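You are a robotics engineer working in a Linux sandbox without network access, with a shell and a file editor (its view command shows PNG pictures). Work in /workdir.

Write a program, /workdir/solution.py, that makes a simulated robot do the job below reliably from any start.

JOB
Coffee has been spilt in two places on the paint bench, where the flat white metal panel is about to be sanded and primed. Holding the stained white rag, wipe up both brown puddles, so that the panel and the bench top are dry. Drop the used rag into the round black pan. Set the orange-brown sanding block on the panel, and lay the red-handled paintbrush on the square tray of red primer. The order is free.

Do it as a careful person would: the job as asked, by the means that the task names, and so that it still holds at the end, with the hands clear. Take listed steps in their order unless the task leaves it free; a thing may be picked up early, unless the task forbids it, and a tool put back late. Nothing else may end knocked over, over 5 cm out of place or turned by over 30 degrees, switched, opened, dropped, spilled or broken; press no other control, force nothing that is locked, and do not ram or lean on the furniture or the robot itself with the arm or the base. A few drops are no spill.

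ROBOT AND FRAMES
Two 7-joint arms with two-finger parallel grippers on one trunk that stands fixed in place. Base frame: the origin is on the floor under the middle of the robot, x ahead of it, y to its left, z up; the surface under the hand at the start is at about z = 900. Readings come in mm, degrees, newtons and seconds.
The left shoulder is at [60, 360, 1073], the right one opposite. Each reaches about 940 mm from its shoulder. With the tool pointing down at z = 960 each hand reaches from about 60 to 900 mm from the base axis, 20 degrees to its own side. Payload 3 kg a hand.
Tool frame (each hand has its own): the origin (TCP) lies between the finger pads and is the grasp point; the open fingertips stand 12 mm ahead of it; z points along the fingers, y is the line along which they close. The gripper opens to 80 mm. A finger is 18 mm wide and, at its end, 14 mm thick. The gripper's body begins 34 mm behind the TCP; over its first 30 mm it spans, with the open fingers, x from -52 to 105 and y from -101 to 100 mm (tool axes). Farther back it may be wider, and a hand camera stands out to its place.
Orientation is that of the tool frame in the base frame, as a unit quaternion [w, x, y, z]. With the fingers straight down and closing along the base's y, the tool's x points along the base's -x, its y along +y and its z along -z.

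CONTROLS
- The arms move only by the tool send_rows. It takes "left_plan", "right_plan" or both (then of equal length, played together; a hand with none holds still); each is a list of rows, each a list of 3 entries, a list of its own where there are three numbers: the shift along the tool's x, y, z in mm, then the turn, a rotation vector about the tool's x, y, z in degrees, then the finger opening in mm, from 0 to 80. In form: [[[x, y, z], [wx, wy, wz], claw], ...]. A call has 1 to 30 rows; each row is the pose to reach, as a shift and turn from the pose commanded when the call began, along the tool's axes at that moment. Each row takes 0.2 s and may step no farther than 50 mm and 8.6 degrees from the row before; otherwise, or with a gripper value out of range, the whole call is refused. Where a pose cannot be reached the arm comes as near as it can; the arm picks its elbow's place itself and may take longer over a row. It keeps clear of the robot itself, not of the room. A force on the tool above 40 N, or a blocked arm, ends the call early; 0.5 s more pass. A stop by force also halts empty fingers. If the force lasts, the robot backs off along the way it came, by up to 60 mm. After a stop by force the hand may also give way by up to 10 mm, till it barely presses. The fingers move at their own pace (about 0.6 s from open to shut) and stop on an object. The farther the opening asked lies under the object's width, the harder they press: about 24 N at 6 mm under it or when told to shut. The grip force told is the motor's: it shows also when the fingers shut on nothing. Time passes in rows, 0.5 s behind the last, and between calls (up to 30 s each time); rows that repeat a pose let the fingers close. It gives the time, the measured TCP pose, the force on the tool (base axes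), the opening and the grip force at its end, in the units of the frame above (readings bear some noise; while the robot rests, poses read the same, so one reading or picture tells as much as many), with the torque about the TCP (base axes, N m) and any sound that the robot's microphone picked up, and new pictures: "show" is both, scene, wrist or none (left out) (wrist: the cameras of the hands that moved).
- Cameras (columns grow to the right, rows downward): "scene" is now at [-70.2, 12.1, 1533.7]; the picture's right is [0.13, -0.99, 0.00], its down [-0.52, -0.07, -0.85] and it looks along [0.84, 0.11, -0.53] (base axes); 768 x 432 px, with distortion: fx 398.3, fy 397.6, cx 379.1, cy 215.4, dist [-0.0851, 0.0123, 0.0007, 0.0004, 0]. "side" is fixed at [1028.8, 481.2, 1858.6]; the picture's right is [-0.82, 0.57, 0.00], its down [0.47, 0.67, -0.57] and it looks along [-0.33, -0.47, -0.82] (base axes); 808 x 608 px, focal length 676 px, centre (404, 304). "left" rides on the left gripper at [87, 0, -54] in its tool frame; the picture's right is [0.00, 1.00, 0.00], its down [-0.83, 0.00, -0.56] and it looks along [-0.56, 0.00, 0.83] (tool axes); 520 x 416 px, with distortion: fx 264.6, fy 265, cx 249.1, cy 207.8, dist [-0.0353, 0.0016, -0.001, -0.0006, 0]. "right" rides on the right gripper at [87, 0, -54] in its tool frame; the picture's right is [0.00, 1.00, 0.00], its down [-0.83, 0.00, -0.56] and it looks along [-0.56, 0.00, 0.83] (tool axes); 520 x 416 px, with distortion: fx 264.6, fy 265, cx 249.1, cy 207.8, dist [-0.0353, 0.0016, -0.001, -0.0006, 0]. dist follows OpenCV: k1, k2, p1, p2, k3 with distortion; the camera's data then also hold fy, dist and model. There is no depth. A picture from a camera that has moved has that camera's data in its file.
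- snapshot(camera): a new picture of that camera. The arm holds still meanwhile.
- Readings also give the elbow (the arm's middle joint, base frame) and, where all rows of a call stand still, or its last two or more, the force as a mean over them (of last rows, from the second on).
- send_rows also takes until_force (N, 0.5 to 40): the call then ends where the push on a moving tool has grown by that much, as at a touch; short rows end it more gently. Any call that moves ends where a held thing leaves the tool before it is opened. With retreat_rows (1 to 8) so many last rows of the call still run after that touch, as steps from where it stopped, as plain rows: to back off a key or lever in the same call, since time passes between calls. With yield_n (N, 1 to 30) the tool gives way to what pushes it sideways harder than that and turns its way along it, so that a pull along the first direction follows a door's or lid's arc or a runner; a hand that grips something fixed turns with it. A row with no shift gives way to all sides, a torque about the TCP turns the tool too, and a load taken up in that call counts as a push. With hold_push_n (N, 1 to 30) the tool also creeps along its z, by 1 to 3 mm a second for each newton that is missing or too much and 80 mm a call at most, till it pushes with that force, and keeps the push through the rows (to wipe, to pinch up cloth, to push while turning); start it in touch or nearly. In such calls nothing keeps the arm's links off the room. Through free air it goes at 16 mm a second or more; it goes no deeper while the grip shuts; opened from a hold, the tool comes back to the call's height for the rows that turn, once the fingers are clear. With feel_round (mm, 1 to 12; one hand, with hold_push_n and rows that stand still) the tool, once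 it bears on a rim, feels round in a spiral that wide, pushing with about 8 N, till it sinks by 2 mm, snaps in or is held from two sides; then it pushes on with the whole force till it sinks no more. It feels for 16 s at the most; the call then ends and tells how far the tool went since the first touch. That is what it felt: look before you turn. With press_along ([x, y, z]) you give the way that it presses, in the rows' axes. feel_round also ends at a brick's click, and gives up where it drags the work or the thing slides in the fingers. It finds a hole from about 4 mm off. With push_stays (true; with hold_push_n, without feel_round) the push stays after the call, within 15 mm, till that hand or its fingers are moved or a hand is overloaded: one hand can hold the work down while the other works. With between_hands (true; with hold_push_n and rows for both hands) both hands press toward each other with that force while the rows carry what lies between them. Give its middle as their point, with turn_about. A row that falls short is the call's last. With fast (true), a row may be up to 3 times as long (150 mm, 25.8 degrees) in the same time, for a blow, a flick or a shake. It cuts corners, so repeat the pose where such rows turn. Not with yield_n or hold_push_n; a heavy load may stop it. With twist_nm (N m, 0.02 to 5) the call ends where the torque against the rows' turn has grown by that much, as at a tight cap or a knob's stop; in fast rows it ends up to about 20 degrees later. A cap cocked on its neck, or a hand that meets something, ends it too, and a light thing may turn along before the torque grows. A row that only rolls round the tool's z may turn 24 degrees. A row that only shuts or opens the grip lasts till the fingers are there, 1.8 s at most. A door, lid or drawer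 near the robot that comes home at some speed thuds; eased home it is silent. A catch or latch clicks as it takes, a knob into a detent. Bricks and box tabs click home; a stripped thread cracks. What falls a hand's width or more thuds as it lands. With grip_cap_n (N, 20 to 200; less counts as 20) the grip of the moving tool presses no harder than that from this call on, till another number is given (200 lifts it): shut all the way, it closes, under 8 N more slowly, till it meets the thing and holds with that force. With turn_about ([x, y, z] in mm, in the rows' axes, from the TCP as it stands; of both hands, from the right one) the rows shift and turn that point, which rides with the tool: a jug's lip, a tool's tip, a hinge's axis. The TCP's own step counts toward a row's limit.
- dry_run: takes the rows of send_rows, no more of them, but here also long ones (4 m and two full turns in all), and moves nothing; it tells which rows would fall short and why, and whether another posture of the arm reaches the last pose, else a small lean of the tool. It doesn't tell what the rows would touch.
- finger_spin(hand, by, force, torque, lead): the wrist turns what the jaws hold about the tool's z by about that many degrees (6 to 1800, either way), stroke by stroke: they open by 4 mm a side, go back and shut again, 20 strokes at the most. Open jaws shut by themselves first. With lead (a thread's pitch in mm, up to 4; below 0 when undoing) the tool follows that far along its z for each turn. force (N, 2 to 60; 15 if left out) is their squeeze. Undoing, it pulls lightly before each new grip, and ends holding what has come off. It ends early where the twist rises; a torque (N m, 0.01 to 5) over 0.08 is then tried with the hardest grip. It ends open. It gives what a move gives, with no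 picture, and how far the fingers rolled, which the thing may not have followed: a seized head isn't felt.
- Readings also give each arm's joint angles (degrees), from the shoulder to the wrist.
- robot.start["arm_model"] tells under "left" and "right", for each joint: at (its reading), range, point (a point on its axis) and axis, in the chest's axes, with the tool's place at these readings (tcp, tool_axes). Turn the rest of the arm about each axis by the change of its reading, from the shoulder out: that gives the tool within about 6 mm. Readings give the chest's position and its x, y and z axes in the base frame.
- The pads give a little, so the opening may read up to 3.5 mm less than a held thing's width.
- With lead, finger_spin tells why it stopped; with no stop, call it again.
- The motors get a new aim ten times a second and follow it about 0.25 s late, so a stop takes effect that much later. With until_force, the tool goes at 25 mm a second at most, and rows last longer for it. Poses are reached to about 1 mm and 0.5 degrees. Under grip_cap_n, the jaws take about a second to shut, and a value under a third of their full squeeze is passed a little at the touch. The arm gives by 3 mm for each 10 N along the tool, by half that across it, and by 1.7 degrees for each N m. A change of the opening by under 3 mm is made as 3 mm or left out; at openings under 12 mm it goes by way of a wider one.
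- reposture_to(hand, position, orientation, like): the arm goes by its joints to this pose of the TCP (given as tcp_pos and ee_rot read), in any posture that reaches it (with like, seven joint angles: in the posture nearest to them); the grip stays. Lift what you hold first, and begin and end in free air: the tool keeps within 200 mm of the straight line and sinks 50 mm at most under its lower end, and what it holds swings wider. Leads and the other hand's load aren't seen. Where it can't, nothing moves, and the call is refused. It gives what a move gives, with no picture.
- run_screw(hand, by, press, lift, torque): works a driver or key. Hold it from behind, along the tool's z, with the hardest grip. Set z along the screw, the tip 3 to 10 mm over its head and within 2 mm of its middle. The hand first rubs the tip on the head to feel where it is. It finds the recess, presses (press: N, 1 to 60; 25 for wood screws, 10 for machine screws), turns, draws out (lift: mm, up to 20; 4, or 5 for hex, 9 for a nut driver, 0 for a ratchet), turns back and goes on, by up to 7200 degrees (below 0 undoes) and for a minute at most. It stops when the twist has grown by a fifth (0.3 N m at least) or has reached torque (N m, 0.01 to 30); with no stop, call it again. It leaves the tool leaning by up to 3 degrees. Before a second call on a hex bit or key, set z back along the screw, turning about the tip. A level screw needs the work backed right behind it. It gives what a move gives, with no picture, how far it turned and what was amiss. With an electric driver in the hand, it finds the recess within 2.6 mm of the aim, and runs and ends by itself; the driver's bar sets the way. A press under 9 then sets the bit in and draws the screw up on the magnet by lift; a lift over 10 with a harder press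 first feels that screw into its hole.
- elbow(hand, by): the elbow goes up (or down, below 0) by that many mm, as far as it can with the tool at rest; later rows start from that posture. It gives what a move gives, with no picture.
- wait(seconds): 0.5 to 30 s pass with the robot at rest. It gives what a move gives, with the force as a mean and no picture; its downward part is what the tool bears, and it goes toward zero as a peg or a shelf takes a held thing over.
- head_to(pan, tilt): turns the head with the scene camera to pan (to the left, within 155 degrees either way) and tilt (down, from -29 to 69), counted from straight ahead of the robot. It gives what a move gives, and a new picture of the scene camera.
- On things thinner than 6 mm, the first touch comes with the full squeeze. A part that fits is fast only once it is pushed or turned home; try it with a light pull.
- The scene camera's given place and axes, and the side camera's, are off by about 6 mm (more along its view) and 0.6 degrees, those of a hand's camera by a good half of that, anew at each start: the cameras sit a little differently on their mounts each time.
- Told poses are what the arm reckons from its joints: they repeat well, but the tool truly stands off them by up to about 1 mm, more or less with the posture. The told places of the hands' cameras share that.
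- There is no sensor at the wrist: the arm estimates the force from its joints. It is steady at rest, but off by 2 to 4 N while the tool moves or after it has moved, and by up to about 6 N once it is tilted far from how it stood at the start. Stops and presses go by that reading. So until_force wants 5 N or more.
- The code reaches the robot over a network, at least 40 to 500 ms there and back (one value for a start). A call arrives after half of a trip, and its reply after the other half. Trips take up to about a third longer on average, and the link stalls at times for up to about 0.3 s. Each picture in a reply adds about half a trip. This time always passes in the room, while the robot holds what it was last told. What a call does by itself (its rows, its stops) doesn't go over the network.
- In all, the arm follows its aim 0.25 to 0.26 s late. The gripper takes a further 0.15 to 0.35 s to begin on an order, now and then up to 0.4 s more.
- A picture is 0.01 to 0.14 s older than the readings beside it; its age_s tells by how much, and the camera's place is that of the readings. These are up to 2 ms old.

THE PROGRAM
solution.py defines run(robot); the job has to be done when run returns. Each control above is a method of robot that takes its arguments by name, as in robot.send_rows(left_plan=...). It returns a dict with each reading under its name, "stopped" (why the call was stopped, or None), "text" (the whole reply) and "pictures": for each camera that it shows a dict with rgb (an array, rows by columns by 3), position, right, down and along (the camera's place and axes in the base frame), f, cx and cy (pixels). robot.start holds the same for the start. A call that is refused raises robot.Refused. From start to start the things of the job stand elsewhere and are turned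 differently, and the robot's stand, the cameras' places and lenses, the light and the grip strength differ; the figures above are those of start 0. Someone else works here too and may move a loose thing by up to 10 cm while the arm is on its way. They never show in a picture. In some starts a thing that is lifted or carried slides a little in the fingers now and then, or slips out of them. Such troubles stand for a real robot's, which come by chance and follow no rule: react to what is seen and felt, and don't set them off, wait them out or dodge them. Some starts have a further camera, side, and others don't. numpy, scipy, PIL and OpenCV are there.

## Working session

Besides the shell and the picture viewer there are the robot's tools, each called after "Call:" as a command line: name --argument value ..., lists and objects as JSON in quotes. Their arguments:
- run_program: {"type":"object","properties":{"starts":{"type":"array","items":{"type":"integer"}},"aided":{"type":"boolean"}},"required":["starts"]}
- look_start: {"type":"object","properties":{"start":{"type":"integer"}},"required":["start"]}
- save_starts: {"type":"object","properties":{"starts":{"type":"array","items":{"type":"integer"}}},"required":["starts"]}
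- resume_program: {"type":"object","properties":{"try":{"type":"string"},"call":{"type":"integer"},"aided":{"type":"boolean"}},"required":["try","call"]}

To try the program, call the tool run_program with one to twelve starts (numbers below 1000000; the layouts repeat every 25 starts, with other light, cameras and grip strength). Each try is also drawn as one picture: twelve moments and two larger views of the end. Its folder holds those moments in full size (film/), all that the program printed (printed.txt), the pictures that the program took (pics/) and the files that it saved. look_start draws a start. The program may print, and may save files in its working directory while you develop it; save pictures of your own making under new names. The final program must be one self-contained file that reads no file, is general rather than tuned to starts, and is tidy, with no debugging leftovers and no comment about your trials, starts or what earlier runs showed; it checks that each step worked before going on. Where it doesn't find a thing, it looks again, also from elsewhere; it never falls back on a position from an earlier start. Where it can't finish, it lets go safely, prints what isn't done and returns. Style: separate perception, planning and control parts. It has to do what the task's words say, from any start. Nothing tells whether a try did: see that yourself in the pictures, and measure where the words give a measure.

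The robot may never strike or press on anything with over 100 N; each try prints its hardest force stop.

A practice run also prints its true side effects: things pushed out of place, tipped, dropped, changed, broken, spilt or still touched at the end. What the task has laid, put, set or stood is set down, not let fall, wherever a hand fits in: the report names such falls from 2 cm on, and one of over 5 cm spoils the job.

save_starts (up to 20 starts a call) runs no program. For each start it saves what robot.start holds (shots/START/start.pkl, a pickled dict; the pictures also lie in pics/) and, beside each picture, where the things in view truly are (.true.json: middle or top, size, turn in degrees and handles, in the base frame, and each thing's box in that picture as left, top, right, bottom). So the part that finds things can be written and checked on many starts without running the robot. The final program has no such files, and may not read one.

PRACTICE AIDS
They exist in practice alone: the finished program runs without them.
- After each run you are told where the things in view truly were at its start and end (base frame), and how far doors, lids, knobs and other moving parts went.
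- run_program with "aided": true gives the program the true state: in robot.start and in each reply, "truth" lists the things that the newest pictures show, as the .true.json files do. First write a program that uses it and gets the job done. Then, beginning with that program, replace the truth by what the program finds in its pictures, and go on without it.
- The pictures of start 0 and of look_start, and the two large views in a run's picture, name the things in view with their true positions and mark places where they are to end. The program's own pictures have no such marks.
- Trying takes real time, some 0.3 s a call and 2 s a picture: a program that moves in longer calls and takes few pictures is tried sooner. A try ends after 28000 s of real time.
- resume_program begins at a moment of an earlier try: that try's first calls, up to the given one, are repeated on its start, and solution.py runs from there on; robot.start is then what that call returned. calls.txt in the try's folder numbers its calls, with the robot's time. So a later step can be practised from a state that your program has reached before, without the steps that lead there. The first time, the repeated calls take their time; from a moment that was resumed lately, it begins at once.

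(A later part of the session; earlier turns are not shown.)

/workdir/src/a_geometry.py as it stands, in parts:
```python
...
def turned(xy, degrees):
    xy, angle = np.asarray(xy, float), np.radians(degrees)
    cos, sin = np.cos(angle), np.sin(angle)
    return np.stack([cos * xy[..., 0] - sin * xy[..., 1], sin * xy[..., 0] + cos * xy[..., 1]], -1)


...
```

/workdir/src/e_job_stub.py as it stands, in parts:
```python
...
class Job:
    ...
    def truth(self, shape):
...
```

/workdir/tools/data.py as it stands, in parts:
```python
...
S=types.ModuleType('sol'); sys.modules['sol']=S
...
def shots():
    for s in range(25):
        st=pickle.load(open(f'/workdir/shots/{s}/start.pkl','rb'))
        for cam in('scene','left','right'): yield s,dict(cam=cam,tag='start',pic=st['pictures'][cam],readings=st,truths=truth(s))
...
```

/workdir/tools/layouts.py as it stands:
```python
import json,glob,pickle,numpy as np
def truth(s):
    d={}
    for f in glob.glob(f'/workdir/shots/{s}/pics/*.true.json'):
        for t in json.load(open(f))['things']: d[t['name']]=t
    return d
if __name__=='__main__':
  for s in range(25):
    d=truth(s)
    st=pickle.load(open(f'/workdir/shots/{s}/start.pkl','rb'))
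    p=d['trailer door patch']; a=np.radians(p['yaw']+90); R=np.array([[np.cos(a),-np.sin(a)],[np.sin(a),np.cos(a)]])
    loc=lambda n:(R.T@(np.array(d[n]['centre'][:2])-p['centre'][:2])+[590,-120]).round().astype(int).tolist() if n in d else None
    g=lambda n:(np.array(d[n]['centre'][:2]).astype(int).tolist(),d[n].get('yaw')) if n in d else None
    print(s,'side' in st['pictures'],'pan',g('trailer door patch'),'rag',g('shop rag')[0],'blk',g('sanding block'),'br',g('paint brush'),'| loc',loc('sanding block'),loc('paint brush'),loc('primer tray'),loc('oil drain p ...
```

```bash
cd /workdir; cat src/c_planning.py
```

```text
# ======================================================================================
# Planning
# ======================================================================================

BLOCKED = 1e4
APPROACH = 100.0


class World:
    """The things as last seen, and the room that is known to be free: from the robot out to each of them."""
    CELL, CELLS, ELBOW_ROOM = 8.0, 400, 145.0

    def __init__(self, own_places):
        self.things = {}
        self.puddles = []
        self._own_room = np.vstack([xy + ring(self.ELBOW_ROOM, 16) for xy in own_places])
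        self._room = np.zeros((self.CELLS, self.CELLS), np.uint8)
        self._bench_points = []
        self.clear_way_to(own_places[0])

    def __getitem__(self, shape):
        return self.things[shape.name]

    def __contains__(self, shape):
        return shape.name in self.things

    def note(self, thing):
        self.things[thing.shape.name] = thing
        self._bench_points.extend(thing.outline(-thing.shape.width / 8))
        self._bench = ConvexHull(self._bench_points).equations
        if thing.shape not in FIXTURES:
            self.clear_way_to(thing.xy)

    def note_puddles(self, puddles):
        self.puddles = list(puddles)
        for puddle in puddles:
            for xy in puddle.centre[:2] + ring(puddle.radius / 2, 4):
                self.clear_way_to(xy)

    def forget(self, shape):
        self.things.pop(shape.name, None)

    def _cells(self, xy):
        return np.clip(np.rint(xy / self.CELL + self.CELLS / 2), 0, self.CELLS - 1).astype(np.int32)

    def clear_way_to(self, xy):
        corners = self._cells(np.vstack([self._own_room, xy + ring(self.ELBOW_ROOM, 16)]))
        cv2.fillConvexPoly(self._room, cv2.convexHull(corners), 1)
        inside, outside = (ndimage.distance_transform_edt(self._room == value) for value in (1, 0))
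        self._room_margin = self.CELL * (inside - outside)

    def room_margin(self, xy):
        cells = self._cells(xy)
        return self._room_margin[cells[..., 1], cells[..., 0]]

    def bench_margin(self, xy):
        """How far points lie inside the part of the bench that the things span."""
        return -(xy @ self._bench[:, :2].T + self._bench[:, 2]).max(-1)

    def floor(self, xy):
        """The height at which a thing at xy comes to rest."""
        under = [self[shape] for shape in (PANEL, TRAY) if shape in self]
        return max([BENCH_Z] + [thing.top for thing in under if thing.margin(xy) > 0])

    def distance(self, points, skip=()):
        nearest = np.full(points.shape[:-1], np.inf)
        for thing in self.things.values():
            if thing.shape.name not in skip:
                nearest = np.minimum(nearest, thing.distance(points))
        return nearest


class Arm:
    """Reach and joint limits of one arm, reckoned for the posture with the elbow up."""
    FOREARM_KINK = math.radians(12.1)

    def __init__(self, side, start):
        model = start["arm_model"][side]
        points, tcp = np.array(model["point"], float), np.array(model["tcp"], float)
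        last_axis = np.array(model["axis"][6], float)
        self.side = side
        self.sign = 1.0 if side == "left" else -1.0
        self.shoulder = np.array(start["chest position"]) + points[0] @ np.array(start["chest axes"])
        self.upper, self.fore = apart(points[3], points[1]), apart(points[5], points[3])
        self.tool_length = abs((tcp - points[5]) @ last_axis)
        self.wrist_offset = float(np.linalg.norm(np.cross(tcp - points[5], last_axis)))
        self.roll_range = model["range"][6]

    def azimuth(self, xy):
        return bearing(xy - self.shoulder[:2])

    def span(self, xy):
        return apart(xy, self.shoulder[:2])

    def unwound(self, poses, roll=None):
        """The same poses with the yaw that the last joint can take, or the one nearest to `roll`."""
        poses = np.array(poses, float)
        middle = self.azimuth(poses[..., :2]) + self.sign * (np.mean(self.roll_range) if roll is None else roll)
        poses[..., 3] = middle + wrapped(poses[..., 3] - middle)
        return poses

    def posture(self, poses, axes):
        """Elbow, wrist, the wrist's bend and the last joint's angle."""
        fingers = axes[:, :, 2]
        hub = poses[:, :3] - self.tool_length * fingers
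        forearm = at_height(unit(hub[:, :2] - self.shoulder[:2]), 0.0)
        for _ in range(4):
            back = -unit(forearm - (forearm * fingers).sum(1, keepdims=True) * fingers)
            wrist = hub + self.wrist_offset * back
            line = wrist - self.shoulder
            stretch = np.linalg.norm(line, axis=1)
            level = at_height(unit(line[:, :2]), 0.0)
            rise = np.arcsin(line[:, 2] / stretch)
            sweep = (stretch ** 2 + self.upper ** 2 - self.fore ** 2) / (2 * stretch * self.upper)
            pitch = rise + np.arccos(np.clip(sweep, -1, 1))
            elbow = self.shoulder + self.upper * (np.cos(pitch)[:, None] * level + np.outer(np.sin(pitch), [0, 0, 1]))
            pitch = np.arcsin(unit(wrist - elbow)[:, 2]) - self.FOREARM_KINK
            forearm = np.cos(pitch)[:, None] * level + np.outer(np.sin(pitch), [0, 0, 1])
        bend = np.degrees(np.arccos(np.clip((forearm * fingers).sum(1), -1, 1)))
        bend *= np.sign((np.cross(forearm, fingers) * np.cross(level, [0, 0, -1.0])).sum(1))
        twist = np.degrees(np.arctan2((back * axes[:, :, 1]).sum(1), (back * axes[:, :, 0]).sum(1)))
        plain = poses[:, 3] - self.azimuth(poses[:, :2])
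        return elbow, wrist, bend, self.sign * (plain + wrapped(twist - plain))

    def strain(self, wrist, bend, roll):
        stretch = np.linalg.norm(wrist - self.shoulder, axis=1)
        slack = self.upper + self.fore - stretch
        play = np.minimum(roll - self.roll_range[0], self.roll_range[1] - roll)
        return (shortfall(slack, 7, 35) + shortfall(stretch, 235, 290)
                + shortfall(bend, 12, 32) + shortfall(play, 8, 25))

    def rest_pose(self):
        ahead = self.shoulder + [300, self.sign * 30, 230]
        return np.array([*ahead, 0.0, 0.0, 0.0])


def shortfall(value, least, enough):
    """Cost: 0 from `enough` on, 1 at `least`, and prohibitive below it."""
    lack = np.clip((enough - value) / (enough - least), 0, None)
    return np.where(lack > 1, BLOCKED * lack, lack ** 2)


def travel(poses, start):
    change = np.abs(poses - start)
    return change[..., :3].sum(-1) / 4000 + change[..., 3] / 900 + change[..., 4:].sum(-1) / 600


def cheapest(cost, what):
    best = int(np.argmin(cost))
    if not cost[best] < BLOCKED:
        raise Trouble(f"no way to {what}")
    return best


class Planner:
    """Chooses poses and paths for one arm."""
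    BODY = np.vstack([box_points(box, 26) for box in HAND_BOXES])
    FLANGE = np.array([[0, 0, -135, 48], [0, 0, -175, 50], [0, 0, -215, 58], [0, 0, -255, 55],
                       [48, 48, -122, 22], [48, -48, -122, 22]], float)

    def __init__(self, arm, world):
        self.arm, self.world = arm, world

    def cost(self, poses, opening, load=None, touch=(), enough=25.0):
        """Strain and nearness to things; fingers and load may touch the bench and `touch`, if given."""
        poses = np.atleast_2d(poses)
        axes = tool_axes(poses)
        elbow, wrist, bend, roll = self.arm.posture(poses, axes)
        cost = self.arm.strain(wrist, bend, roll)
        fit = np.flatnonzero(cost < BLOCKED)
        for part in np.array_split(fit, len(fit) // 1500 + 1):
            cost[part] += self._nearness(poses[part], axes[part], elbow[part], wrist[part],
                                         opening, load, touch, enough)
        return cost

    def _nearness(self, poses, axes, elbow, wrist, opening, load, touch, enough):
        def placed(points):
            return poses[:, None, :3] + np.einsum("nij,kj->nki", axes, points)

        def gap(points, skip=(), bench=True):
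            distance = self.world.distance(points, skip)
            return np.minimum(distance, points[..., 2] - BENCH_Z) if bench else distance

        names = [shape.name for shape in touch]
        body, flange = placed(self.BODY), placed(self.FLANGE[:, :3])
        forearm = wrist[:, None] + np.linspace(0, 1, 8)[:, None] * (elbow - wrist)[:, None]
        links = np.minimum((gap(flange) - self.FLANGE[:, 3]).min(1), gap(forearm).min(1) - 75)
        room = np.minimum(self.world.room_margin(body[..., :2]).min(1),
                          (self.world.room_margin(flange[..., :2]) - self.FLANGE[:, 3]).min(1))
        fingers = placed(np.vstack([box_points(box) for box in finger_boxes(opening)]))
        cost = (shortfall(np.minimum(gap(body).min(1), links), 4, enough) + shortfall(room, 0, 20)
                + shortfall(gap(fingers, names, not touch).min(1), 3, 12))
        if load is not None:
            xy, yaw, base = load.place(poses)
            cost += shortfall(self.world.bench_margin(xy), -12, 0)
            if not (load.hangs and touch):
                outline = load.shape.outline()
                rim = np.vstack([outline + share * (np.roll(outline, 1, 0) - outline)
                                 for share in np.arange(0, 1, 1 if load.shape.round else 0.125)])
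                under = at_height(xy[:, None] + turned(rim, yaw[:, None]), base[:, None])
                least = -45 if load.hangs else 3
                cost += shortfall(gap(under, names, not touch).min(1), least, 14)
        return cost

    def route(self, start, goal, opening, load=None):
        """Waypoints from start to goal: straight if that is clear, else over or round what is in the way."""
        def detour(pose, height, inward):
            via = shifted(pose, [*(-inward * heading(self.arm.azimuth(pose[:2]))), 0])
            via[2] = max(via[2], height)
            return via

        top = max(start[2], goal[2])
        routes = [[goal]]
        for rise, first, last in itertools.product((0, 35, 80, 150), (0, 70, 170), (0, 70, 170)):
            leave, arrive = detour(start, top + rise, first), detour(goal, top + rise, last)
            routes.append([leave, arrive, goal])
            if load is None or load.hangs:
                routes.append([leave, np.r_[(leave[:4] + arrive[:4]) / 2, 0, 0], arrive, goal])
        ends = self.cost([start, goal], opening, load, enough=35)
        allowance = 1.05 * ends.max() if ends.max() >= BLOCKED else 0.0
        costs = []
        for waypoints in routes:
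            legs = list(zip([start] + waypoints, waypoints))
            samples = np.vstack([np.linspace(a, b, 3 + int(60 * travel(b, a) + apart(a[:3], b[:3]) / 25))
                                 for a, b in legs])
            along = self.cost(samples, opening, load, enough=35)
            worst = along.max() if along.max() > allowance else along[along < BLOCKED].max(initial=1.0)
            costs.append(worst + np.minimum(along, 3).mean() + sum(travel(b, a) for a, b in legs))
            if len(costs) == 1 and worst <= min(ends.max(), 1.0) + 0.05:
                break
        return routes[cheapest(np.array(costs), "get there")]

    def attitudes(self, xy, leans, step=15, sideways=(0,)):
        """Yaws and leans (outward, sideways) for a hand near xy."""
        azimuth = self.arm.azimuth(xy)
        roll, outward, side = combinations(np.arange(*self.arm.roll_range, step), leans, sideways)
        return azimuth + self.arm.sign * roll, turned(np.column_stack([outward, side]), azimuth)

    def viewpoint(self, start, target, radius, opening, load=None, avoid=()):
        """A pose from which the hand's camera sees the disc round `target`, unlike those to avoid."""
        yaw, lean = self.attitudes(target[:2], (-30, -15, 0, 15, 30, 40), step=20)
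        aims = [(0, -0.15), (0, -0.35)]
        if load is not None:
            aims += [(0, -0.5), (-0.55, -0.4), (0.55, -0.4), (-0.62, -0.1), (0.62, -0.1)]
        ranges = np.array([2.3, 2.9, 3.7, 4.8]) * max(radius, 100)
        which, aim, distance = combinations(range(len(yaw)), range(len(aims)), ranges)
        which, aim = which.astype(int), aim.astype(int)
        poses = make_poses(np.zeros((len(which), 3)), yaw[which], lean[which])
        axes = tool_axes(poses)
        sight = np.einsum("nij,nj->ni", axes, unit(at_height(aims, 1.0) @ CAMERA_AXES)[aim])
        camera = target - distance[:, None] * sight
        poses[:, :3] = camera - axes @ CAMERA_AT
        slant = np.degrees(np.arccos(-sight[:, 2]))
        keep = slant < 56
        poses, axes, camera, slant, distance = (a[keep] for a in (poses, axes, camera, slant, distance))
        hidden = self._hidden(poses, axes, camera, target, radius, opening, load)
        cost = 4 * hidden + (slant / 55) ** 2 + distance / 500 + 1.5 * travel(poses, start)
        for earlier in avoid:
            cost += 2 * np.clip(1 - np.linalg.norm(camera - earlier, axis=1) / 160, 0, None)
        shortlist = np.argsort(cost)[:2500]
        cost = cost[shortlist] + self.cost(poses[shortlist], opening, load, enough=50)
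        return poses[shortlist[cheapest(cost, "look there")]]

    def _hidden(self, poses, axes, camera, target, radius, opening, load):
        """The share of the disc that is out of the picture or behind the fingers, the load or a tall thing."""
        disc = target + at_height(np.vstack([ring(radius, 10), ring(radius / 2, 5)]), 0.0)
        rays = disc - camera[:, None]
        seen = np.einsum("nki,nij->nkj", rays, axes) @ CAMERA_AXES.T
        u, v = seen[..., 0] / seen[..., 2], seen[..., 1] / seen[..., 2]
        hidden = (seen[..., 2] <= 0) | (np.abs(u) > 0.88) | (np.abs(v) > 0.72)
        hidden |= (v > 0.24) & (np.abs(u) > opening / 200 - 0.06)
        points = camera[:, None, None] + np.linspace(0.15, 0.9, 7)[:, None] * rays[:, :, None]
        for thing in self.world.things.values():
            if thing.shape.height > 40 and apart(thing.xy, target[:2]) > 30:
                hidden |= (thing.distance(points) < 0).any(-1)
        if load is not None:
            xy, yaw, base = (part[:, None, None] for part in load.place(poses))
            local = turned(points[..., :2] - xy, -yaw)
            hidden |= (solid_distance(load.shape, local, points[..., 2] - base) < 22).any(-1)
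        return hidden.mean(1)

    def reach(self, start, points, opening, load=None, touch=(), tip=False, leans=(-20, -10, 0, 10, 20, 30, 40)):
        """The attitude that best serves all the points, as one pose per point.

        With `tip`, the points are for the lowest corner of the fingers.
        """
        points = np.atleast_2d(points)
        yaw, lean = self.attitudes(points[0, :2], leans)
        poses = np.stack([make_poses(np.tile(point, (len(yaw), 1)), yaw, lean) for point in points], 1)
        if tip:
            poses[..., 2] += tip_drop(poses, opening)
        cost = self.cost(poses.reshape(-1, 6), opening, load, touch).reshape(len(yaw), -1).max(1)
        cost += np.linalg.norm(lean, axis=1) / 60 + travel(poses[:, 0], start)
        return poses[cheapest(cost, "reach there")]

    def _approach_cost(self, poses, opening, touch):
        cost = self.cost(poses, opening, touch=touch, enough=16)
        for distance in (0.3 * APPROACH, 0.65 * APPROACH, APPROACH):
            fit = np.flatnonzero(cost < BLOCKED)
            if len(fit):
                cost[fit] = np.maximum(cost[fit], self.cost(backed_off(poses[fit], distance), opening,
                                                            touch=touch, enough=16))
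        return cost

    def pinch(self, start, rag, opening):
        """A pose that sets both fingertips down on the rag, and the load that it then is."""
        grid = np.column_stack(combinations(np.arange(-64, 65, 16), np.arange(-64, 65, 16)))
        spots = rag.to_world(grid)
        spots = spots[rag.margin(spots) > 22]
        spot, yaw, tilt = combinations(range(len(spots)), np.arange(0, 360, 15), (-20, -10, 0, 10, 18, 25, 31, 37))
        xy = spots[spot.astype(int)]
        poses = self.arm.unwound(make_poses(at_height(xy, rag.base), yaw, -tilt[:, None] * heading(yaw)))
        poses[:, 2] += tip_drop(poses, opening)
        tips = xy[:, None] + np.array([-0.5, 0.5])[:, None] * opening * heading(yaw + 90)[:, None]
        cost = (np.linalg.norm(xy - rag.xy, axis=1) / 45) ** 2 + np.abs(tilt) / 50 + travel(poses, start)
        cost += shortfall(rag.margin(tips).min(1), 5, 25)
        fit = np.flatnonzero(cost < BLOCKED)
        cost[fit] += self._approach_cost(poses[fit], opening, (RAG,))
        best = cheapest(cost, "pinch the rag")
        hang = np.linalg.norm(rag.outline() - xy[best], axis=1).max() - 15 if rag.shape is RAG else 170.0
        return poses[best], Load(Shape(RAG.name, 120, 120, hang, round=True), hang, hangs=True)

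    def hoist(self, start, load):
        """A pose above the start in which a hanging load is clear of the bench."""
        rise, inward, lean = combinations((25, 50, 75), (0, 30, 60, 100), (0, 8, 16))
        outward = heading(self.arm.azimuth(start[:2]))
        position = at_height(start[:2] - np.outer(inward, outward), BENCH_Z + load.height + rise)
        poses = make_poses(position, np.full(len(rise), start[3]), start[4:] + np.outer(lean, outward))
        cost = self.cost(poses, 0, load) + inward / 100 + lean / 30 + rise / 200
        return poses[cheapest(cost, "lift the rag")]

    def grasp(self, start, thing, support, grips, opening):
        """The grip on a thing with which it can also be set on its support: (pose, load, cost)."""
        (height, along, tilt, flip), demerit = grips
        picks = self.arm.unwound(holding_poses(thing.xy, thing.yaw, thing.base, height, along, tilt, flip))
        cost = self._approach_cost(picks, opening, (thing.shape,)) + demerit + travel(picks, start)
        cost += shortfall(height - tip_drop(picks, opening), 1.5, 1.6)
        choices = []
        for index in np.argsort(cost)[:24]:
            if cost[index] >= min([BLOCKED] + [choice[2] for choice in choices]):
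                break
            load = Load(thing.shape, height[index], along[index], tilt[index], flip[index])
            _, place_cost = self._placings(picks[index], load, support, opening)
            choices.append((picks[index], load, cost[index] + place_cost.min()))
        return choices[cheapest(np.array([choice[2] for choice in choices] + [BLOCKED]),
                                f"take the {thing.shape.name}")]

    def within_easy_reach(self, start, thing, support, grips, opening):
        """Whether to take the thing as it lies: it is easy, or at least possible where sliding it is not."""
        try:
            if self.grasp(start, thing, support, grips, opening)[2] < 2.6:
                return True
        except Trouble:
            return False
        try:
            self.slide(start, thing, support, grips, opening)
        except Trouble:
            return True
        return False

    def _placings(self, start, load, support, opening):
        turn, shift = combinations(np.arange(0, 360, 15), (0, 15, 28))
        xy = support.xy - shift[:, None] * heading(self.arm.azimuth(support.xy))
        poses = self.arm.unwound(holding_poses(xy, support.yaw + turn, support.top,
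                                               load.height, load.along, load.tilt, load.flip))
        touch = (support.shape, load.shape)
        cost = np.maximum.reduce([self.cost(poses, opening, load, touch, enough=16),
                                  self.cost(raised(poses, 35), opening, load, touch, enough=16),
                                  self.cost(backed_off(poses, APPROACH), opening, None, touch, enough=16)])
        askew = np.abs(wrapped(turn, 180))
        return poses, cost + askew / 300 + shift / 35 + travel(poses, start)

    def placing(self, start, load, support, opening):
        """The pose that sets the load on the middle of its support."""
        poses, cost = self._placings(start, load, support, opening)
        return poses[cheapest(cost, f"set the {load.shape.name} on the {support.shape.name}")]

    def returning(self, start, load, origin, opening):
        """The pose that puts the load back where it was taken."""
        if load.hangs:
            return self.reach(start, at_height(origin.xy, origin.base + 25), opening, load, (RAG,))[0]
        return self.arm.unwound(holding_poses(origin.xy, origin.yaw, origin.base,
                                              load.height, load.along, load.tilt, load.flip))[0]

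    def slide(self, start, thing, support, grips, opening):
        """Shut fingertips on a thing's top, drawing it to where it can be taken: (touch pose, shift)."""
        direction, length = combinations(np.arange(0, 360, 18), (55, 90, 130, 170, 210))
        shifts = length[:, None] * heading(direction)
        options = []
        for shift in shifts:
            moved = replace(thing, xy=thing.xy + shift)
            swept = np.vstack([at_height(thing.outline() + share * shift, thing.base + 8)
                               for share in np.linspace(0, 1, 6)])
            gaps = self.world.distance(swept, [thing.shape.name]).reshape(6, -1).min(1)
            if gaps[1:].min() < min(gaps[0] + 2, 12) or self.world.bench_margin(moved.xy) < 25:
                continue
            self.world.things[thing.shape.name] = moved
            try:
                ease = self.grasp(start, moved, support, grips, opening)[2]
                options.append((ease + np.linalg.norm(shift) / 200 + float(shortfall(gaps[-1], 0, 40)), shift))
            except Trouble:
                continue
            finally:
                self.world.things[thing.shape.name] = thing
        yaw, lean = self.attitudes(thing.xy, (0, 12, 22, 32, 40, 47), sideways=(-15, 0, 15))
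        which, along = combinations(range(len(yaw)), (0, -22, 22))
        yaw, lean = yaw[which.astype(int)], lean[which.astype(int)]
        poses = make_poses(at_height(thing.xy + np.outer(along, heading(thing.yaw)), thing.top), yaw, lean)
        poses[:, 2] += tip_drop(poses, 0)
        across = np.abs((lean * heading(yaw + 90)).sum(1))
        demerit = np.linalg.norm(lean, axis=1) / 80 + across / 25 + np.abs(along) / 25 + travel(poses, start)
        touching = self._approach_cost(poses, 0, (thing.shape,))
        for _, shift in sorted(options, key=lambda option: option[0]):
            drawing = [self.cost(shifted(poses, [*(share * shift), 0]), 0, touch=(thing.shape,)) for share in (0.5, 1)]
            cost = np.maximum.reduce([touching] + drawing) + demerit
            if cost.min() < BLOCKED:
                return poses[np.argmin(cost)], shift
        raise Trouble(f"no way to draw the {thing.shape.name} nearer")


def block_grips():
    height, along, tilt, flip = combinations((17, 21), np.arange(-30, 31, 10), np.arange(-30, 31, 7.5), (0, 180))
    return (height, along, tilt, flip), np.abs(along) / 70 + np.abs(tilt) / 60 + (height - 17) / 20


def brush_grips():
    """Across the metal ferrule, near the brush's point of balance, or else across the handle."""
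    along, tilt, flip = combinations((20, -62), np.arange(-30, 31, 7.5), (0, 180))
    height = 2.5 + tip_drop(holding_poses(np.zeros(2), 0 * tilt, 0, 0, 0, tilt, flip), 0)
    return (height, along, tilt, flip), np.abs(tilt) / 60 + np.where(along < 0, 1.0, 0.0)


def wiping_loops(centre, radius, within=None):
    """Loops of points that widen round a puddle and close in again, kept on the thing it lies on."""
    radii = np.array([0.35, 0.7, 1.0, 1.0, 0.65, 0.3]) * radius
    loops = [centre + ring(r, 12) for r in radii]
    if within is not None:
        half = np.array([within.shape.length, within.shape.width]) / 2 - 22
        loops = [within.to_world(np.clip(within.to_local(loop), -half, half)) for loop in loops]
    return loops
```

```bash
cd /workdir; cat src/d_control.py; cat tools/data.py tools/logs.py; cat scratch/ev1.py scratch/rep.py scratch/cal.py scratch/show.py
```

```text
# ======================================================================================
# Control
# ======================================================================================

class Rig:
    """The robot's calls, with its latest readings."""

    def __init__(self, robot):
        self.robot = robot
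        self.readings = dict(robot.start)

    def call(self, method, **arguments):
        try:
            reply = getattr(self.robot, method)(**arguments)
        except self.robot.Refused as refusal:
            raise Trouble(f"{method} was refused: {refusal}") from refusal
        self.readings.update(reply)
        return reply

    def tool(self, side):
        w, x, y, z = self.readings[f"{side}_ee_rot"]
        return np.array(self.readings[f"{side}_tcp_pos"], float), Rotation.from_quat([x, y, z, w]).as_matrix()

    def picture(self, camera):
        return self.call("snapshot", camera=camera)["pictures"][camera]

    def turn_head(self, pan, tilt):
        return self.call("head_to", pan=float(pan), tilt=float(tilt))["pictures"]["scene"]


class Hand:
    """Moves one hand through poses and works its fingers."""
    ROWS_A_CALL = 27
    TURN_A_ROW = 7.5

    def __init__(self, rig, arm):
        self.rig, self.arm, self.side = rig, arm, arm.side
        self.asked = min(80.0, self.width)
        self.load = None

    @property
    def pose(self):
        roll = self.rig.readings[f"{self.side}_joint angles"][6]
        return self.arm.unwound(pose_from_axes(*self.rig.tool(self.side)), roll)

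    @property
    def width(self):
        return float(self.rig.readings[f"{self.side}_gripper_width"])

    @property
    def elbow(self):
        return np.array(self.rig.readings[f"{self.side}_elbow"], float)

    @property
    def lift_force(self):
        return float(self.rig.readings[f"{self.side}_ft_force"][2])

    @property
    def holding(self):
        return self.load is not None and self.width > (0.8 if self.load.hangs else 10.0)

    def check_load(self):
        if self.load is not None and not self.holding:
            raise Trouble(f"the {self.load.shape.name} is not in the fingers")

    def _send(self, poses, **options):
        position, axes = self.rig.tool(self.side)
        poses = np.asarray(poses)
        shifts = (poses[:, :3] - position) @ axes
        turns = Rotation.from_matrix(axes.T @ tool_axes(poses)).as_rotvec(degrees=True)
        rows = [[shift.tolist(), turn.tolist(), self.asked] for shift, turn in zip(shifts, turns)]
        return self.rig.call("send_rows", **{f"{self.side}_plan": rows}, **options)["stopped"]

    def follow(self, waypoints, step=35.0, settle=2, **options):
        """Go through the waypoints at `step` mm a row; returns why the arm stopped early, or None."""
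        poses, last = [], self.pose
        for goal in np.atleast_2d(waypoints):
            turn = abs(goal[3] - last[3]) + apart(goal[4:], last[4:])
            rows = max(1, math.ceil(apart(goal[:3], last[:3]) / step), math.ceil(turn / self.TURN_A_ROW))
            poses.extend(np.linspace(last, goal, rows + 1)[1:])
            last = goal
        for first in range(0, len(poses), self.ROWS_A_CALL):
            part = poses[first:first + self.ROWS_A_CALL]
            stopped = self._send(part + [part[-1]] * settle, **options)
            if stopped:
                return stopped
        return None

    def move(self, waypoints, step=35.0):
        """Follow the waypoints through free air, and make sure that the hand got there."""
        goal = np.atleast_2d(waypoints)[-1]
        stopped = self.follow(waypoints, step)
        if not stopped and apart(self.pose[:3], goal[:3]) > 2.5:
            stopped = self.follow(goal, step)
        self.check_load()
        if stopped or apart(self.pose[:3], goal[:3]) > 8:
            raise Trouble(f"the {self.side} hand did not get there: {stopped}")

    def feel(self, goal, force):
        """Go slowly toward the goal till something pushes back; returns the distance left."""
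        self.follow(goal, step=5.0, settle=0, until_force=force)
        self.check_load()
        return apart(self.pose[:3], goal[:3])

    def land(self, pose):
        """Come in along the fingers and set them down where `pose` has them; returns the idle force."""
        self.move(backed_off(pose, 65))
        if self.feel(backed_off(pose, 14), 9) > 3:
            raise Trouble(f"the {self.side} hand met something on its way down")
        self.stay(2)
        idle = self.lift_force
        self.feel(raised(pose, -6), 6)
        return idle

    def pressing(self, force):
        """Options that keep the hand pushing straight down."""
        down = self.rig.tool(self.side)[1].T @ [0, 0, -1.0]
        return {"hold_push_n": float(np.clip(force, 1, 30)), "press_along": down.tolist()}

    def stay(self, rows, **options):
        still = [[0.0] * 3, [0.0] * 3, self.asked]
        return self.rig.call("send_rows", **{f"{self.side}_plan": [still] * rows}, **options)["stopped"]

    def grip(self, opening, rows=3, **options):
        self.asked = float(opening)
        self.stay(rows, **options)

"""Dataset of logged pictures with truth, and the perception under test."""
import sys,types,glob,os,pickle,numpy as np,cv2
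sys.path.insert(0,'/workdir/tools')
from logs import load,pic,sheet
from layouts import truth
from scipy.spatial.transform import Rotation as Rot
S=types.ModuleType('sol'); sys.modules['sol']=S
files=[f for f in 'a_geometry b_view b_find c_planning'.split() if os.path.exists(f'/workdir/src/{f}.py')]
src=''.join(open('/workdir/src/'+f+'.py').read() for f in files); open('/tmp/sol_%d.py'%os.getpid(),'w').write(src)
exec(compile(src,'/tmp/sol_%d.py'%os.getpid(),'exec'),S.__dict__)
NAMES = {'rag': 'shop rag', 'pan': 'oil drain pan', 'panel': 'trailer door patch', 'tray': 'primer tray','sanding block': 'sanding block', 'paintbrush': 'paint brush'}
def own(r,loads=None):
    out=[]
    for side,sg in(('left',1),('right',-1)):
        w,x,y,z=r[side+'_ee_rot']; R=Rot.from_quat([x,y,z,w]).as_matrix(); p=np.array(r[side+'_tcp_pos'],float)
        l=(loads or {}).get(side); th=None
        if l: th=S.Load(**dict(l,shape=S.Shape(**l['shape']))).thing(S.pose_from_axes(p,R))
        out.append(S.OwnHand(p,R,r[side+'_gripper_width'],np.array([60,sg*360,1073.]),np.array(r[side+'_elbow'],float),th))
    return out
def view(e):
    c=pic(e) if 'png' in e['pic'] else e['pic']; v=S.View(c,own(e['readings'],e.get('loads'))); v.rgb=c['rgb']; return v
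def runs(pat='0[1-9]*'):
    return [os.path.basename(os.path.dirname(f)) for f in sorted(glob.glob(f'/workdir/runs/{pat}/log.pkl'))]
def shots():
    for s in range(25):
        st=pickle.load(open(f'/workdir/shots/{s}/start.pkl','rb'))
        for cam in('scene','left','right'): yield s,dict(cam=cam,tag='start',pic=st['pictures'][cam],readings=st,truths=truth(s))
def frame(run):
    n=int(run.split('start')[1].split('_')[0])%25 if isinstance(run,str) else run
    p=truth(n)['trailer door patch']
    return (lambda x,y:np.array(p['centre'][:2])+S.turned([x-590,y+120],p['yaw']+90)),p['yaw']
def true_thing(e,shape,run):
    loc,yaw=frame(run)
    if shape is S.MIXER: return S.Thing(shape,loc(908,480),yaw)
    if shape is S.CAN: return S.Thing(shape,loc(590,600))
    t=e['truths'].get(NAMES[shape.name])
    if t is None: return None
    if shape is S.RAG:
        c=np.array(t['own_corners'],float); return S.Thing(shape,np.array(t['centre'][:2]),float(S.bearing(c[1]-c[0])))
    return S.Thing(shape,np.array(t['centre'][:2]),t['yaw'],t['foot_top_z'][0])
def draw(v,im,thing,col):
    o=thing.outline()
    for z in(thing.base,thing.top): cv2.polylines(im,[np.rint(v.pixels(S.at_height(o,z))*4).astype(np.int32)],True,col,1,cv2.LINE_AA,2)
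import pickle,sys,cv2,numpy as np
def load(run):
    return pickle.load(open(f'/workdir/runs/{run}/log.pkl','rb'))
def pic(e):
    c=dict(e['pic']); c['rgb']=cv2.imdecode(np.frombuffer(c.pop('png'),np.uint8),1)[...,::-1].copy(); return c
def sheet(ims,out='/workdir/scratch/m.png',cols=4,w=480,h=384):
    rows=(len(ims)+cols-1)//cols; M=np.zeros((rows*h,cols*w,3),np.uint8)
    for k,(im,label) in enumerate(ims):
        s=min(w/im.shape[1],h/im.shape[0]); im=cv2.resize(np.ascontiguousarray(im),None,fx=s,fy=s,interpolation=cv2.INTER_AREA)[:h,:w]
        cv2.putText(im,label,(3,14),0,0.45,(0,0,0),3); cv2.putText(im,label,(3,14),0,0.45,(0,255,255),1)
        r,c=divmod(k,cols); M[r*h:r*h+im.shape[0],c*w:c*w+im.shape[1]]=im
    cv2.imwrite(out,M)
if __name__=='__main__':
    log=load(sys.argv[1])
    if len(sys.argv)==2:
        for i,e in enumerate(log): print(i,e['cam'],e['tag'],e['readings'].get('clock'))
    else:
        idx=[int(a) for a in sys.argv[2:]]
        sheet([(pic(log[i])['rgb'][...,::-1],f"{i} {log[i]['tag']}") for i in idx])
"""Per view and shape: best fit against the truth."""
import sys,time; sys.path.insert(0,'/workdir/tools')
from data import *
shapes=[getattr(S,n) for n in sys.argv[2].split(',')]; out=[]
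def visible(v,t):
    pts=S.at_height(t.to_world(S.lattice((-.45*t.shape.length,.45*t.shape.length),(-.45*t.shape.width,.45*t.shape.width),5,5)),t.top)
    return np.isfinite(v.sample('light',pts[None])).mean()
t0=time.time()
for run in runs():
    for i,e in enumerate(load(run)):
        if e['cam']=='side' or e['tag']=='': continue
        survey='survey' in e['tag']
        if survey and not e['tag'].startswith('begin'): continue
        v=None
        for sh in shapes:
            if sh in(S.MIXER,S.CAN): want=survey or 'locate:sanding' in e['tag'] and 'is_done' not in e['tag']
            else: want=survey or e['tag'].endswith(':'+sh.name) or sh is S.PAN and e['tag']=='bin_rag' or sh is S.PANEL and 'wet' in e['tag']
            if not want: continue
            v=v or view(e); t=true_thing(e,sh,run)
            if t is None: continue
            F=S.Fitter(v,sh,t.base if t.base>905 else 900.)
            th,sc=F.best(np.array([650.,250]),750) if survey else F.best(t.xy+[30,-40],190,S.replace(t,xy=t.xy+[30,-40]))
            d=t.to_local(th.xy); out.append(dict(run=run,i=i,shape=sh.name,kind=('scene' if e['cam']=='scene' else 'wsurvey') if survey else e['tag'].split('/')[-1].split(':')[0]+('*' if 'is_done' in e['tag'] else ''),vis=visible(v,t),d=d,dyaw=0 if sh.round else S.wrapped(th.yaw-t.yaw,S.LOOKS[sh].period),score=sc,th=(th.xy,th.yaw,th.base)))
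pickle.dump(out,open(sys.argv[1],'wb')); print('t',time.time()-t0,len(out))
import sys,pickle,numpy as np
from collections import defaultdict
np.set_printoptions(precision=2,suppress=True,linewidth=200)
out=sum((pickle.load(open(f,'rb')) for f in sys.argv[1:]),[]); G=defaultdict(list)
for o in out: G[o['shape'],o['kind']].append(o)
for k in sorted(G):
    g=G[k]; ok=[o for o in g if np.hypot(*o['d'])<45]; bad=[o for o in g if np.hypot(*o['d'])>=45]
    e=np.array([np.hypot(*o['d']) for o in ok] or [0]); y=np.abs([o['dyaw'] for o in ok] or [0]); s=[o['score'] for o in ok] or [0]
    print('%-14s%-10s ok %3d err %4.1f/%4.1f yaw %4.1f/%4.1f'%(*k,len(ok),np.median(e),e.max(),np.median(y),y.max()),'score',np.percentile(s,[0,15,50]),'| bad',len(bad),'(vis>.7: %d)'%sum(o['vis']>.7 for o in bad),[(o['run'][-2:],o['i'],round(o['score'],2)) for o in sorted(bad,key=lambda o:-o['score'])[:2]])
import sys; sys.path.insert(0,'/workdir/tools')
from data import *
np.set_printoptions(precision=1,suppress=True,linewidth=200)
out=pickle.load(open('scratch/e2.pkl','rb'))
def edges(rgb):
    g=cv2.GaussianBlur(np.log(rgb.astype(np.float32).mean(-1)+8),(0,0),1.2)
    return cv2.Sobel(g,-1,1,0),cv2.Sobel(g,-1,0,1)
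def axis(pics):
    G=np.array([edges(p['rgb']) for p in pics]); m=np.median(G,0)
    m=np.clip(m,-.6,.6)[:,270:400]; gx,gy=m; W=gx.shape[1]
    sc=[]; cs=np.arange(2*220,2*280)
    for c in cs:
        x=np.arange(60,230); sc.append((-gx[:,x]*gx[:,c-x]+gy[:,x]*gy[:,c-x]).sum())
    k=int(np.argmax(sc)); return cs[k]/2,sc[k]/np.sort(sc)[len(sc)//2]
for run in runs():
    log=load(run); pics=[pic(e) for e in log if e['cam']=='left' and e['readings']['left_gripper_width']>78]
    a,q=axis(pics[:2]); b,_=axis(pics); errs=[]
    for o in out:
        if o['run']==run and o['kind']=='approach':
            e=log[o['i']]; sh={s.name:s for s in S.LOOKS}[o['shape']]; t=true_thing(e,sh,run); R=own(e['readings'])[0].axes
            errs.append((np.r_[o['th'][0]-t.xy,0]@R)[:2])
    print(run[-2:],'axis',a,b,'off px',round(b-pics[0]['cx'],1),'pred mm',round((b-pics[0]['cx'])*100/265,1),'err y',np.array(errs)[:,1],'err x',np.array(errs)[:,0])
import sys; sys.path.insert(0,'/workdir/tools')
from data import *
out=sum((pickle.load(open(f,'rb')) for f in('scratch/e1.pkl','scratch/e2.pkl')),[])
SH={s.name:s for s in S.LOOKS}; ims=[]
for spec in sys.argv[1:]:
    name,kind,n=spec.split(','); g=[o for o in out if o['shape'].endswith(name) and o['kind']==kind and (o['vis']>.3 or o['score']>.6)]
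    g=sorted(g,key=lambda o:-min(np.hypot(*o['d']),45)-o['score'])[:int(n)]
    for o in g:
        e=load(o['run'])[o['i']]; v=view(e); im=v.rgb[...,::-1].copy(); sh=SH[o['shape']]; t=true_thing(e,sh,o['run'])
        th=S.Thing(sh,*o['th']); draw(v,im,t,(0,255,0)); draw(v,im,th,(255,0,255))
        if e['cam']=='scene':
            c=v.pixels(S.at_height(th.xy,th.top)).astype(int); x0=int(np.clip(c[0]-125,0,518)); y0=int(np.clip(c[1]-100,0,232)); im=im[y0:y0+200,x0:x0+250]
        ims.append((im,f"{o['run'][-2:]} {o['i']} {name} {o['score']:.2f}"))
sheet(ims,cols=5,w=380,h=304)
```

```bash
cd /workdir; export OMP_NUM_THREADS=1; python tools/logs.py 011_start26; python tools/logs.py 011_start26 4 5 6 7 8 11 12 13 14 15 16 18
```

```text
0 scene  0.0
1 right  0.0
2 left  0.0
3 side  0.0
4 scene begin/search/survey 7.4
5 scene begin/search/survey 9.3
6 scene begin/search/survey 10.9
7 left begin/search/survey 10.9
8 right begin/search/survey 10.9
9 right wipe_up/take_rag/locate:rag 19.4
10 right wipe_up/take_rag/approach:rag 21.8
11 right wipe_up/wet_spots 50.8
12 right wipe_up/wet_spots 107.2
13 right wipe_up/wet_spots 110.5
14 right wipe_up/wet_spots 161.2
15 right bin_rag/locate:pan 165.7
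16 right bin_rag 171.2
17 right bin_rag 182.9
18 left put/pick_up/locate:panel 198.4
19 left put/pick_up/locate:sanding block 204.3
20 left put/pick_up/approach:sanding block 210.0
21 left put 223.4
22 scene put 223.4
23 left put/is_done/locate:panel 234.4
24 left put/is_done/locate:sanding block 237.3
25 left put/pick_up/locate:tray 242.1
26 left put/pick_up/locate:paintbrush 248.8
27 left put/pick_up/approach:paintbrush 253.6
28 left put 265.4
29 scene put 265.4
30 left put/is_done/locate:tray 276.4
31 left put/is_done/locate:paintbrush 278.4
```

View /workdir/scratch/m.png

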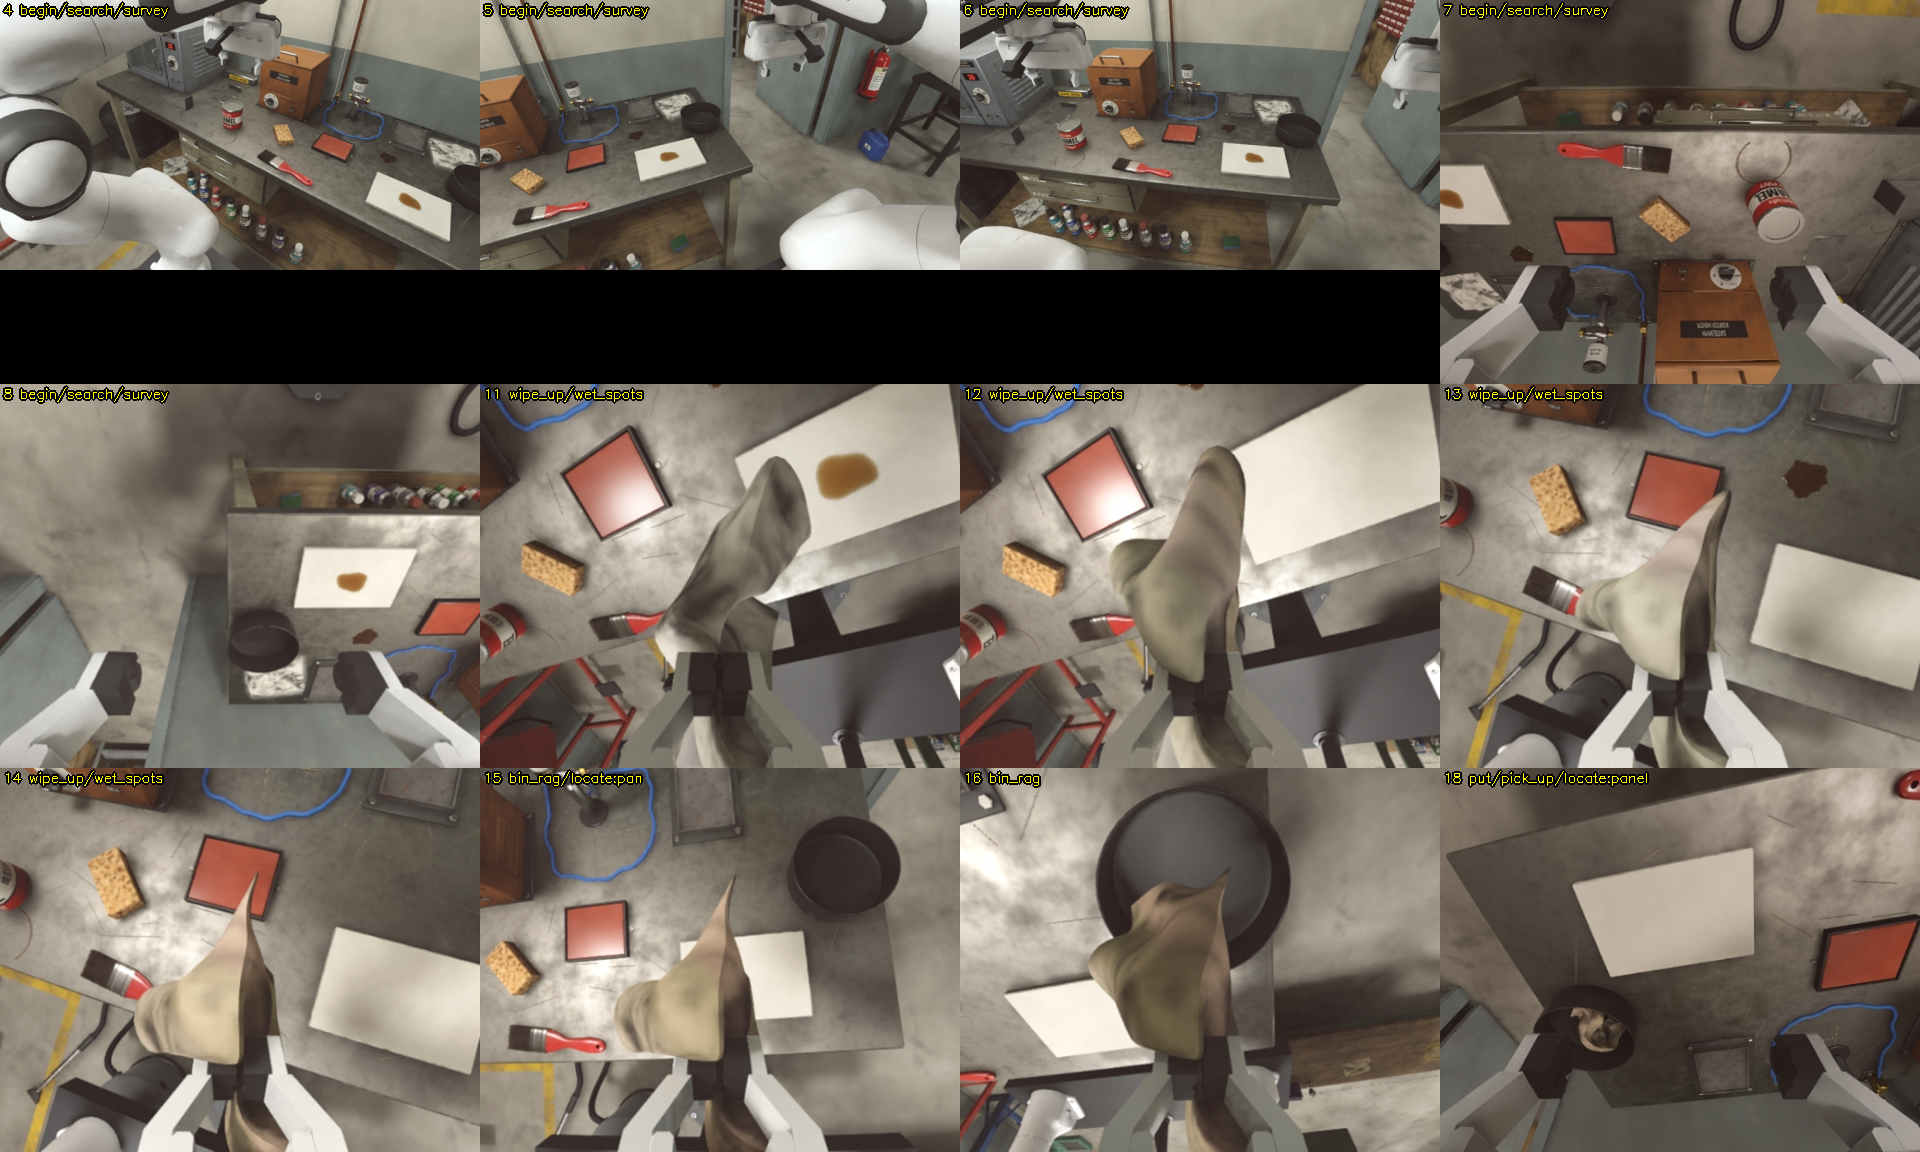

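```bash
cd /workdir; export OMP_NUM_THREADS=1; cat > scratch/dark.py <<'EOF'
import sys; sys.path.insert(0,'/workdir/tools')
from data import *
np.set_printoptions(precision=1,suppress=True,linewidth=200)
for s,e in shots():
    if s%2: continue
    rgb=cv2.GaussianBlur(e['pic']['rgb'].astype(np.float32),(0,0),1.5); g=rgb.sum(-1)
    m=g<=np.percentile(g,0.7)
    print(s,e['cam'],rgb[m].mean(0),end=' | ' if e['cam']!='right' else '\n')
EOF
python scratch/dark.py; python - <<'EOF'
import sys; sys.path.insert(0,'/workdir/tools')
from data import *
np.set_printoptions(precision=0,suppress=True,linewidth=200)
for s in range(25):
    t=truth(s); p=t['trailer door patch']
    def loc(n):
        return np.round(S.turned(np.array(t[n]['centre'][:2])-p['centre'][:2],-(p['yaw']+90))+[590,-120]) if n in t else None
    print(s,np.round(p['yaw']),'block',loc('sanding block'),np.round(t['sanding block']['centre'][:2]) if 'sanding block' in t else None,'brush',loc('paint brush'),'tray',loc('primer tray'),'pan',loc('oil drain pan'),'rag',loc('shop rag'))
EOF
```

```text
0 scene [45.6 34.6 32. ] | 0 left [47.9 33.8 29.9] | 0 right [40.1 25.8 23. ]
2 scene [43.  33.1 32. ] | 2 left [55.7 42.7 38.7] | 2 right [43.8 31.2 29.7]
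4 scene [40.  28.7 25.4] | 4 left [47.4 34.6 29.3] | 4 right [43.2 33.1 30.8]
6 scene [40.7 30.4 28. ] | 6 left [52.  40.8 36.2] | 6 right [37.9 27.6 25.4]
8 scene [39.7 30.2 29. ] | 8 left [47.9 34.1 28.8] | 8 right [34.  23.9 22.5]
10 scene [47.7 35.6 32.4] | 10 left [45.6 32.9 29.7] | 10 right [42.6 31.8 30.5]
12 scene [43.4 35.2 35.4] | 12 left [45.9 35.1 31. ] | 12 right [35.5 24.9 23.4]
14 scene [41.5 31.6 29.6] | 14 left [44.4 36.1 34.3] | 14 right [36.6 26.8 26.6]
16 scene [45.3 33.8 31.2] | 16 left [47.8 35.7 32.3] | 16 right [38.8 28.2 26.9]
18 scene [37.5 27.8 26.3] | 18 left [47.1 36.9 33.6] | 18 right [53.4 40.2 37.7]
20 scene [44.4 33.5 31.1] | 20 left [40.8 32.4 30.5] | 20 right [38.8 29.6 29.1]
22 scene [51.7 38.9 36.5] | 22 left [44.3 34.6 33.4] | 22 right [43.8 32.2 30.5]
24 scene [41.9 31.7 30.3] | 24 left [58.5 43.1 35.7] | 24 right [42.3 31.6 30.3]
0 -90.0 block [617. 437.] [617. 437.] brush [496. 283.] tray [710. 180.] pan [ 770. -310.] rag [ 970. -251.]
1 -90.0 block [648. 377.] [648. 377.] brush [487. 281.] tray [710. 180.] pan [ 770. -310.] rag [ 970. -251.]
2 -135.0 block [572. 475.] [952. 426.] brush [572. 137.] tray [710. 180.] pan [ 770. -310.] rag [ 971. -251.]
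3 -135.0 block [579. 480.] [961. 425.] brush [502. 154.] tray [710. 180.] pan [ 770. -310.] rag [ 971. -251.]
4 -135.0 block [551. 452.] [886. 460.] brush [511. 243.] tray [710. 181.] pan [ 770. -310.] rag [ 970. -251.]
5 -135.0 block [618. 298.] [895. 375.] brush [475. 187.] tray [710. 180.] pan [ 770. -310.] rag [ 970. -252.]
6 -135.0 block [646. 391.] [945. 386.] brush [507. 282.] tray [710. 180.] pan [ 770. -310.] rag [ 971. -251.]
7 -90.0 block [711. 398.] [511. 898.] brush [539.  79.] tray [710. 180.] pan [ 770. -310.] rag [ 970. -251.]
8 -135.0 block [617. 376.] [914. 396.] brush [509. 364.] tray [710. 180.] pan [ 770. -310.] rag [ 971. -251.]
9 -135.0 block [557. 453.] [926. 493.] brush [529. 146.] tray [710. 180.] pan [ 770. -310.] rag [ 971. -251.]
10 -90.0 block [733. 458.] [733. 458.] brush [539. 391.] tray [710. 180.] pan [ 770. -310.] rag [ 970. -251.]
11 -135.0 block [514. 473.] [945. 501.] brush [514. 148.] tray [710. 181.] pan [ 770. -310.] rag [ 970. -251.]
12 -135.0 block [496. 432.] [904. 485.] brush [542. 127.] tray [710. 180.] pan [ 770. -310.] rag [ 970. -251.]
13 -135.0 block [584. 392.] [902. 500.] brush [568. 134.] tray [710. 181.] pan [ 770. -310.] rag [ 970. -250.]
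14 -135.0 block [676. 315.] [912. 240.] brush [561.  84.] tray [710. 180.] pan [ 770. -310.] rag [ 971. -251.]
15 -135.0 block [531. 429.] [926. 529.] brush [531. 144.] tray [710. 180.] pan [ 770. -310.] rag [ 970. -252.]
16 -135.0 block [699. 347.] [951. 317.] brush [549. 153.] tray [710. 180.] pan [ 770. -310.] rag [ 971. -251.]
17 -135.0 block [622. 386.] [960. 434.] brush [511. 282.] tray [710. 180.] pan [ 774. -274.] rag [ 970. -252.]
18 -135.0 block [601. 466.] [966. 471.] brush [492. 309.] tray [710. 180.] pan [ 770. -310.] rag [ 971. -251.]
19 -135.0 block [538. 309.] [810. 333.] brush [526. 139.] tray [710. 180.] pan [ 770. -310.] rag [ 971. -251.]
20 -135.0 block [745. 364.] [961. 261.] brush [558. 147.] tray [710. 181.] pan [ 770. -310.] rag [ 970. -251.]
21 -135.0 block [558. 400.] [925. 489.] brush [543. 231.] tray [710. 180.] pan [ 770. -310.] rag [ 970. -252.]
22 -90.0 block [731. 399.] [731. 399.] brush [519. 379.] tray [710. 180.] pan [ 770. -310.] rag [ 970. -251.]
23 -90.0 block [739. 537.] [739. 537.] brush [576. 138.] tray [710. 180.] pan [ 770. -310.] rag [ 970. -251.]
24 -135.0 block [484. 385.] [862. 531.] brush [553. 155.] tray [710. 180.] pan [ 770. -310.] rag [ 970. -252.]
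```

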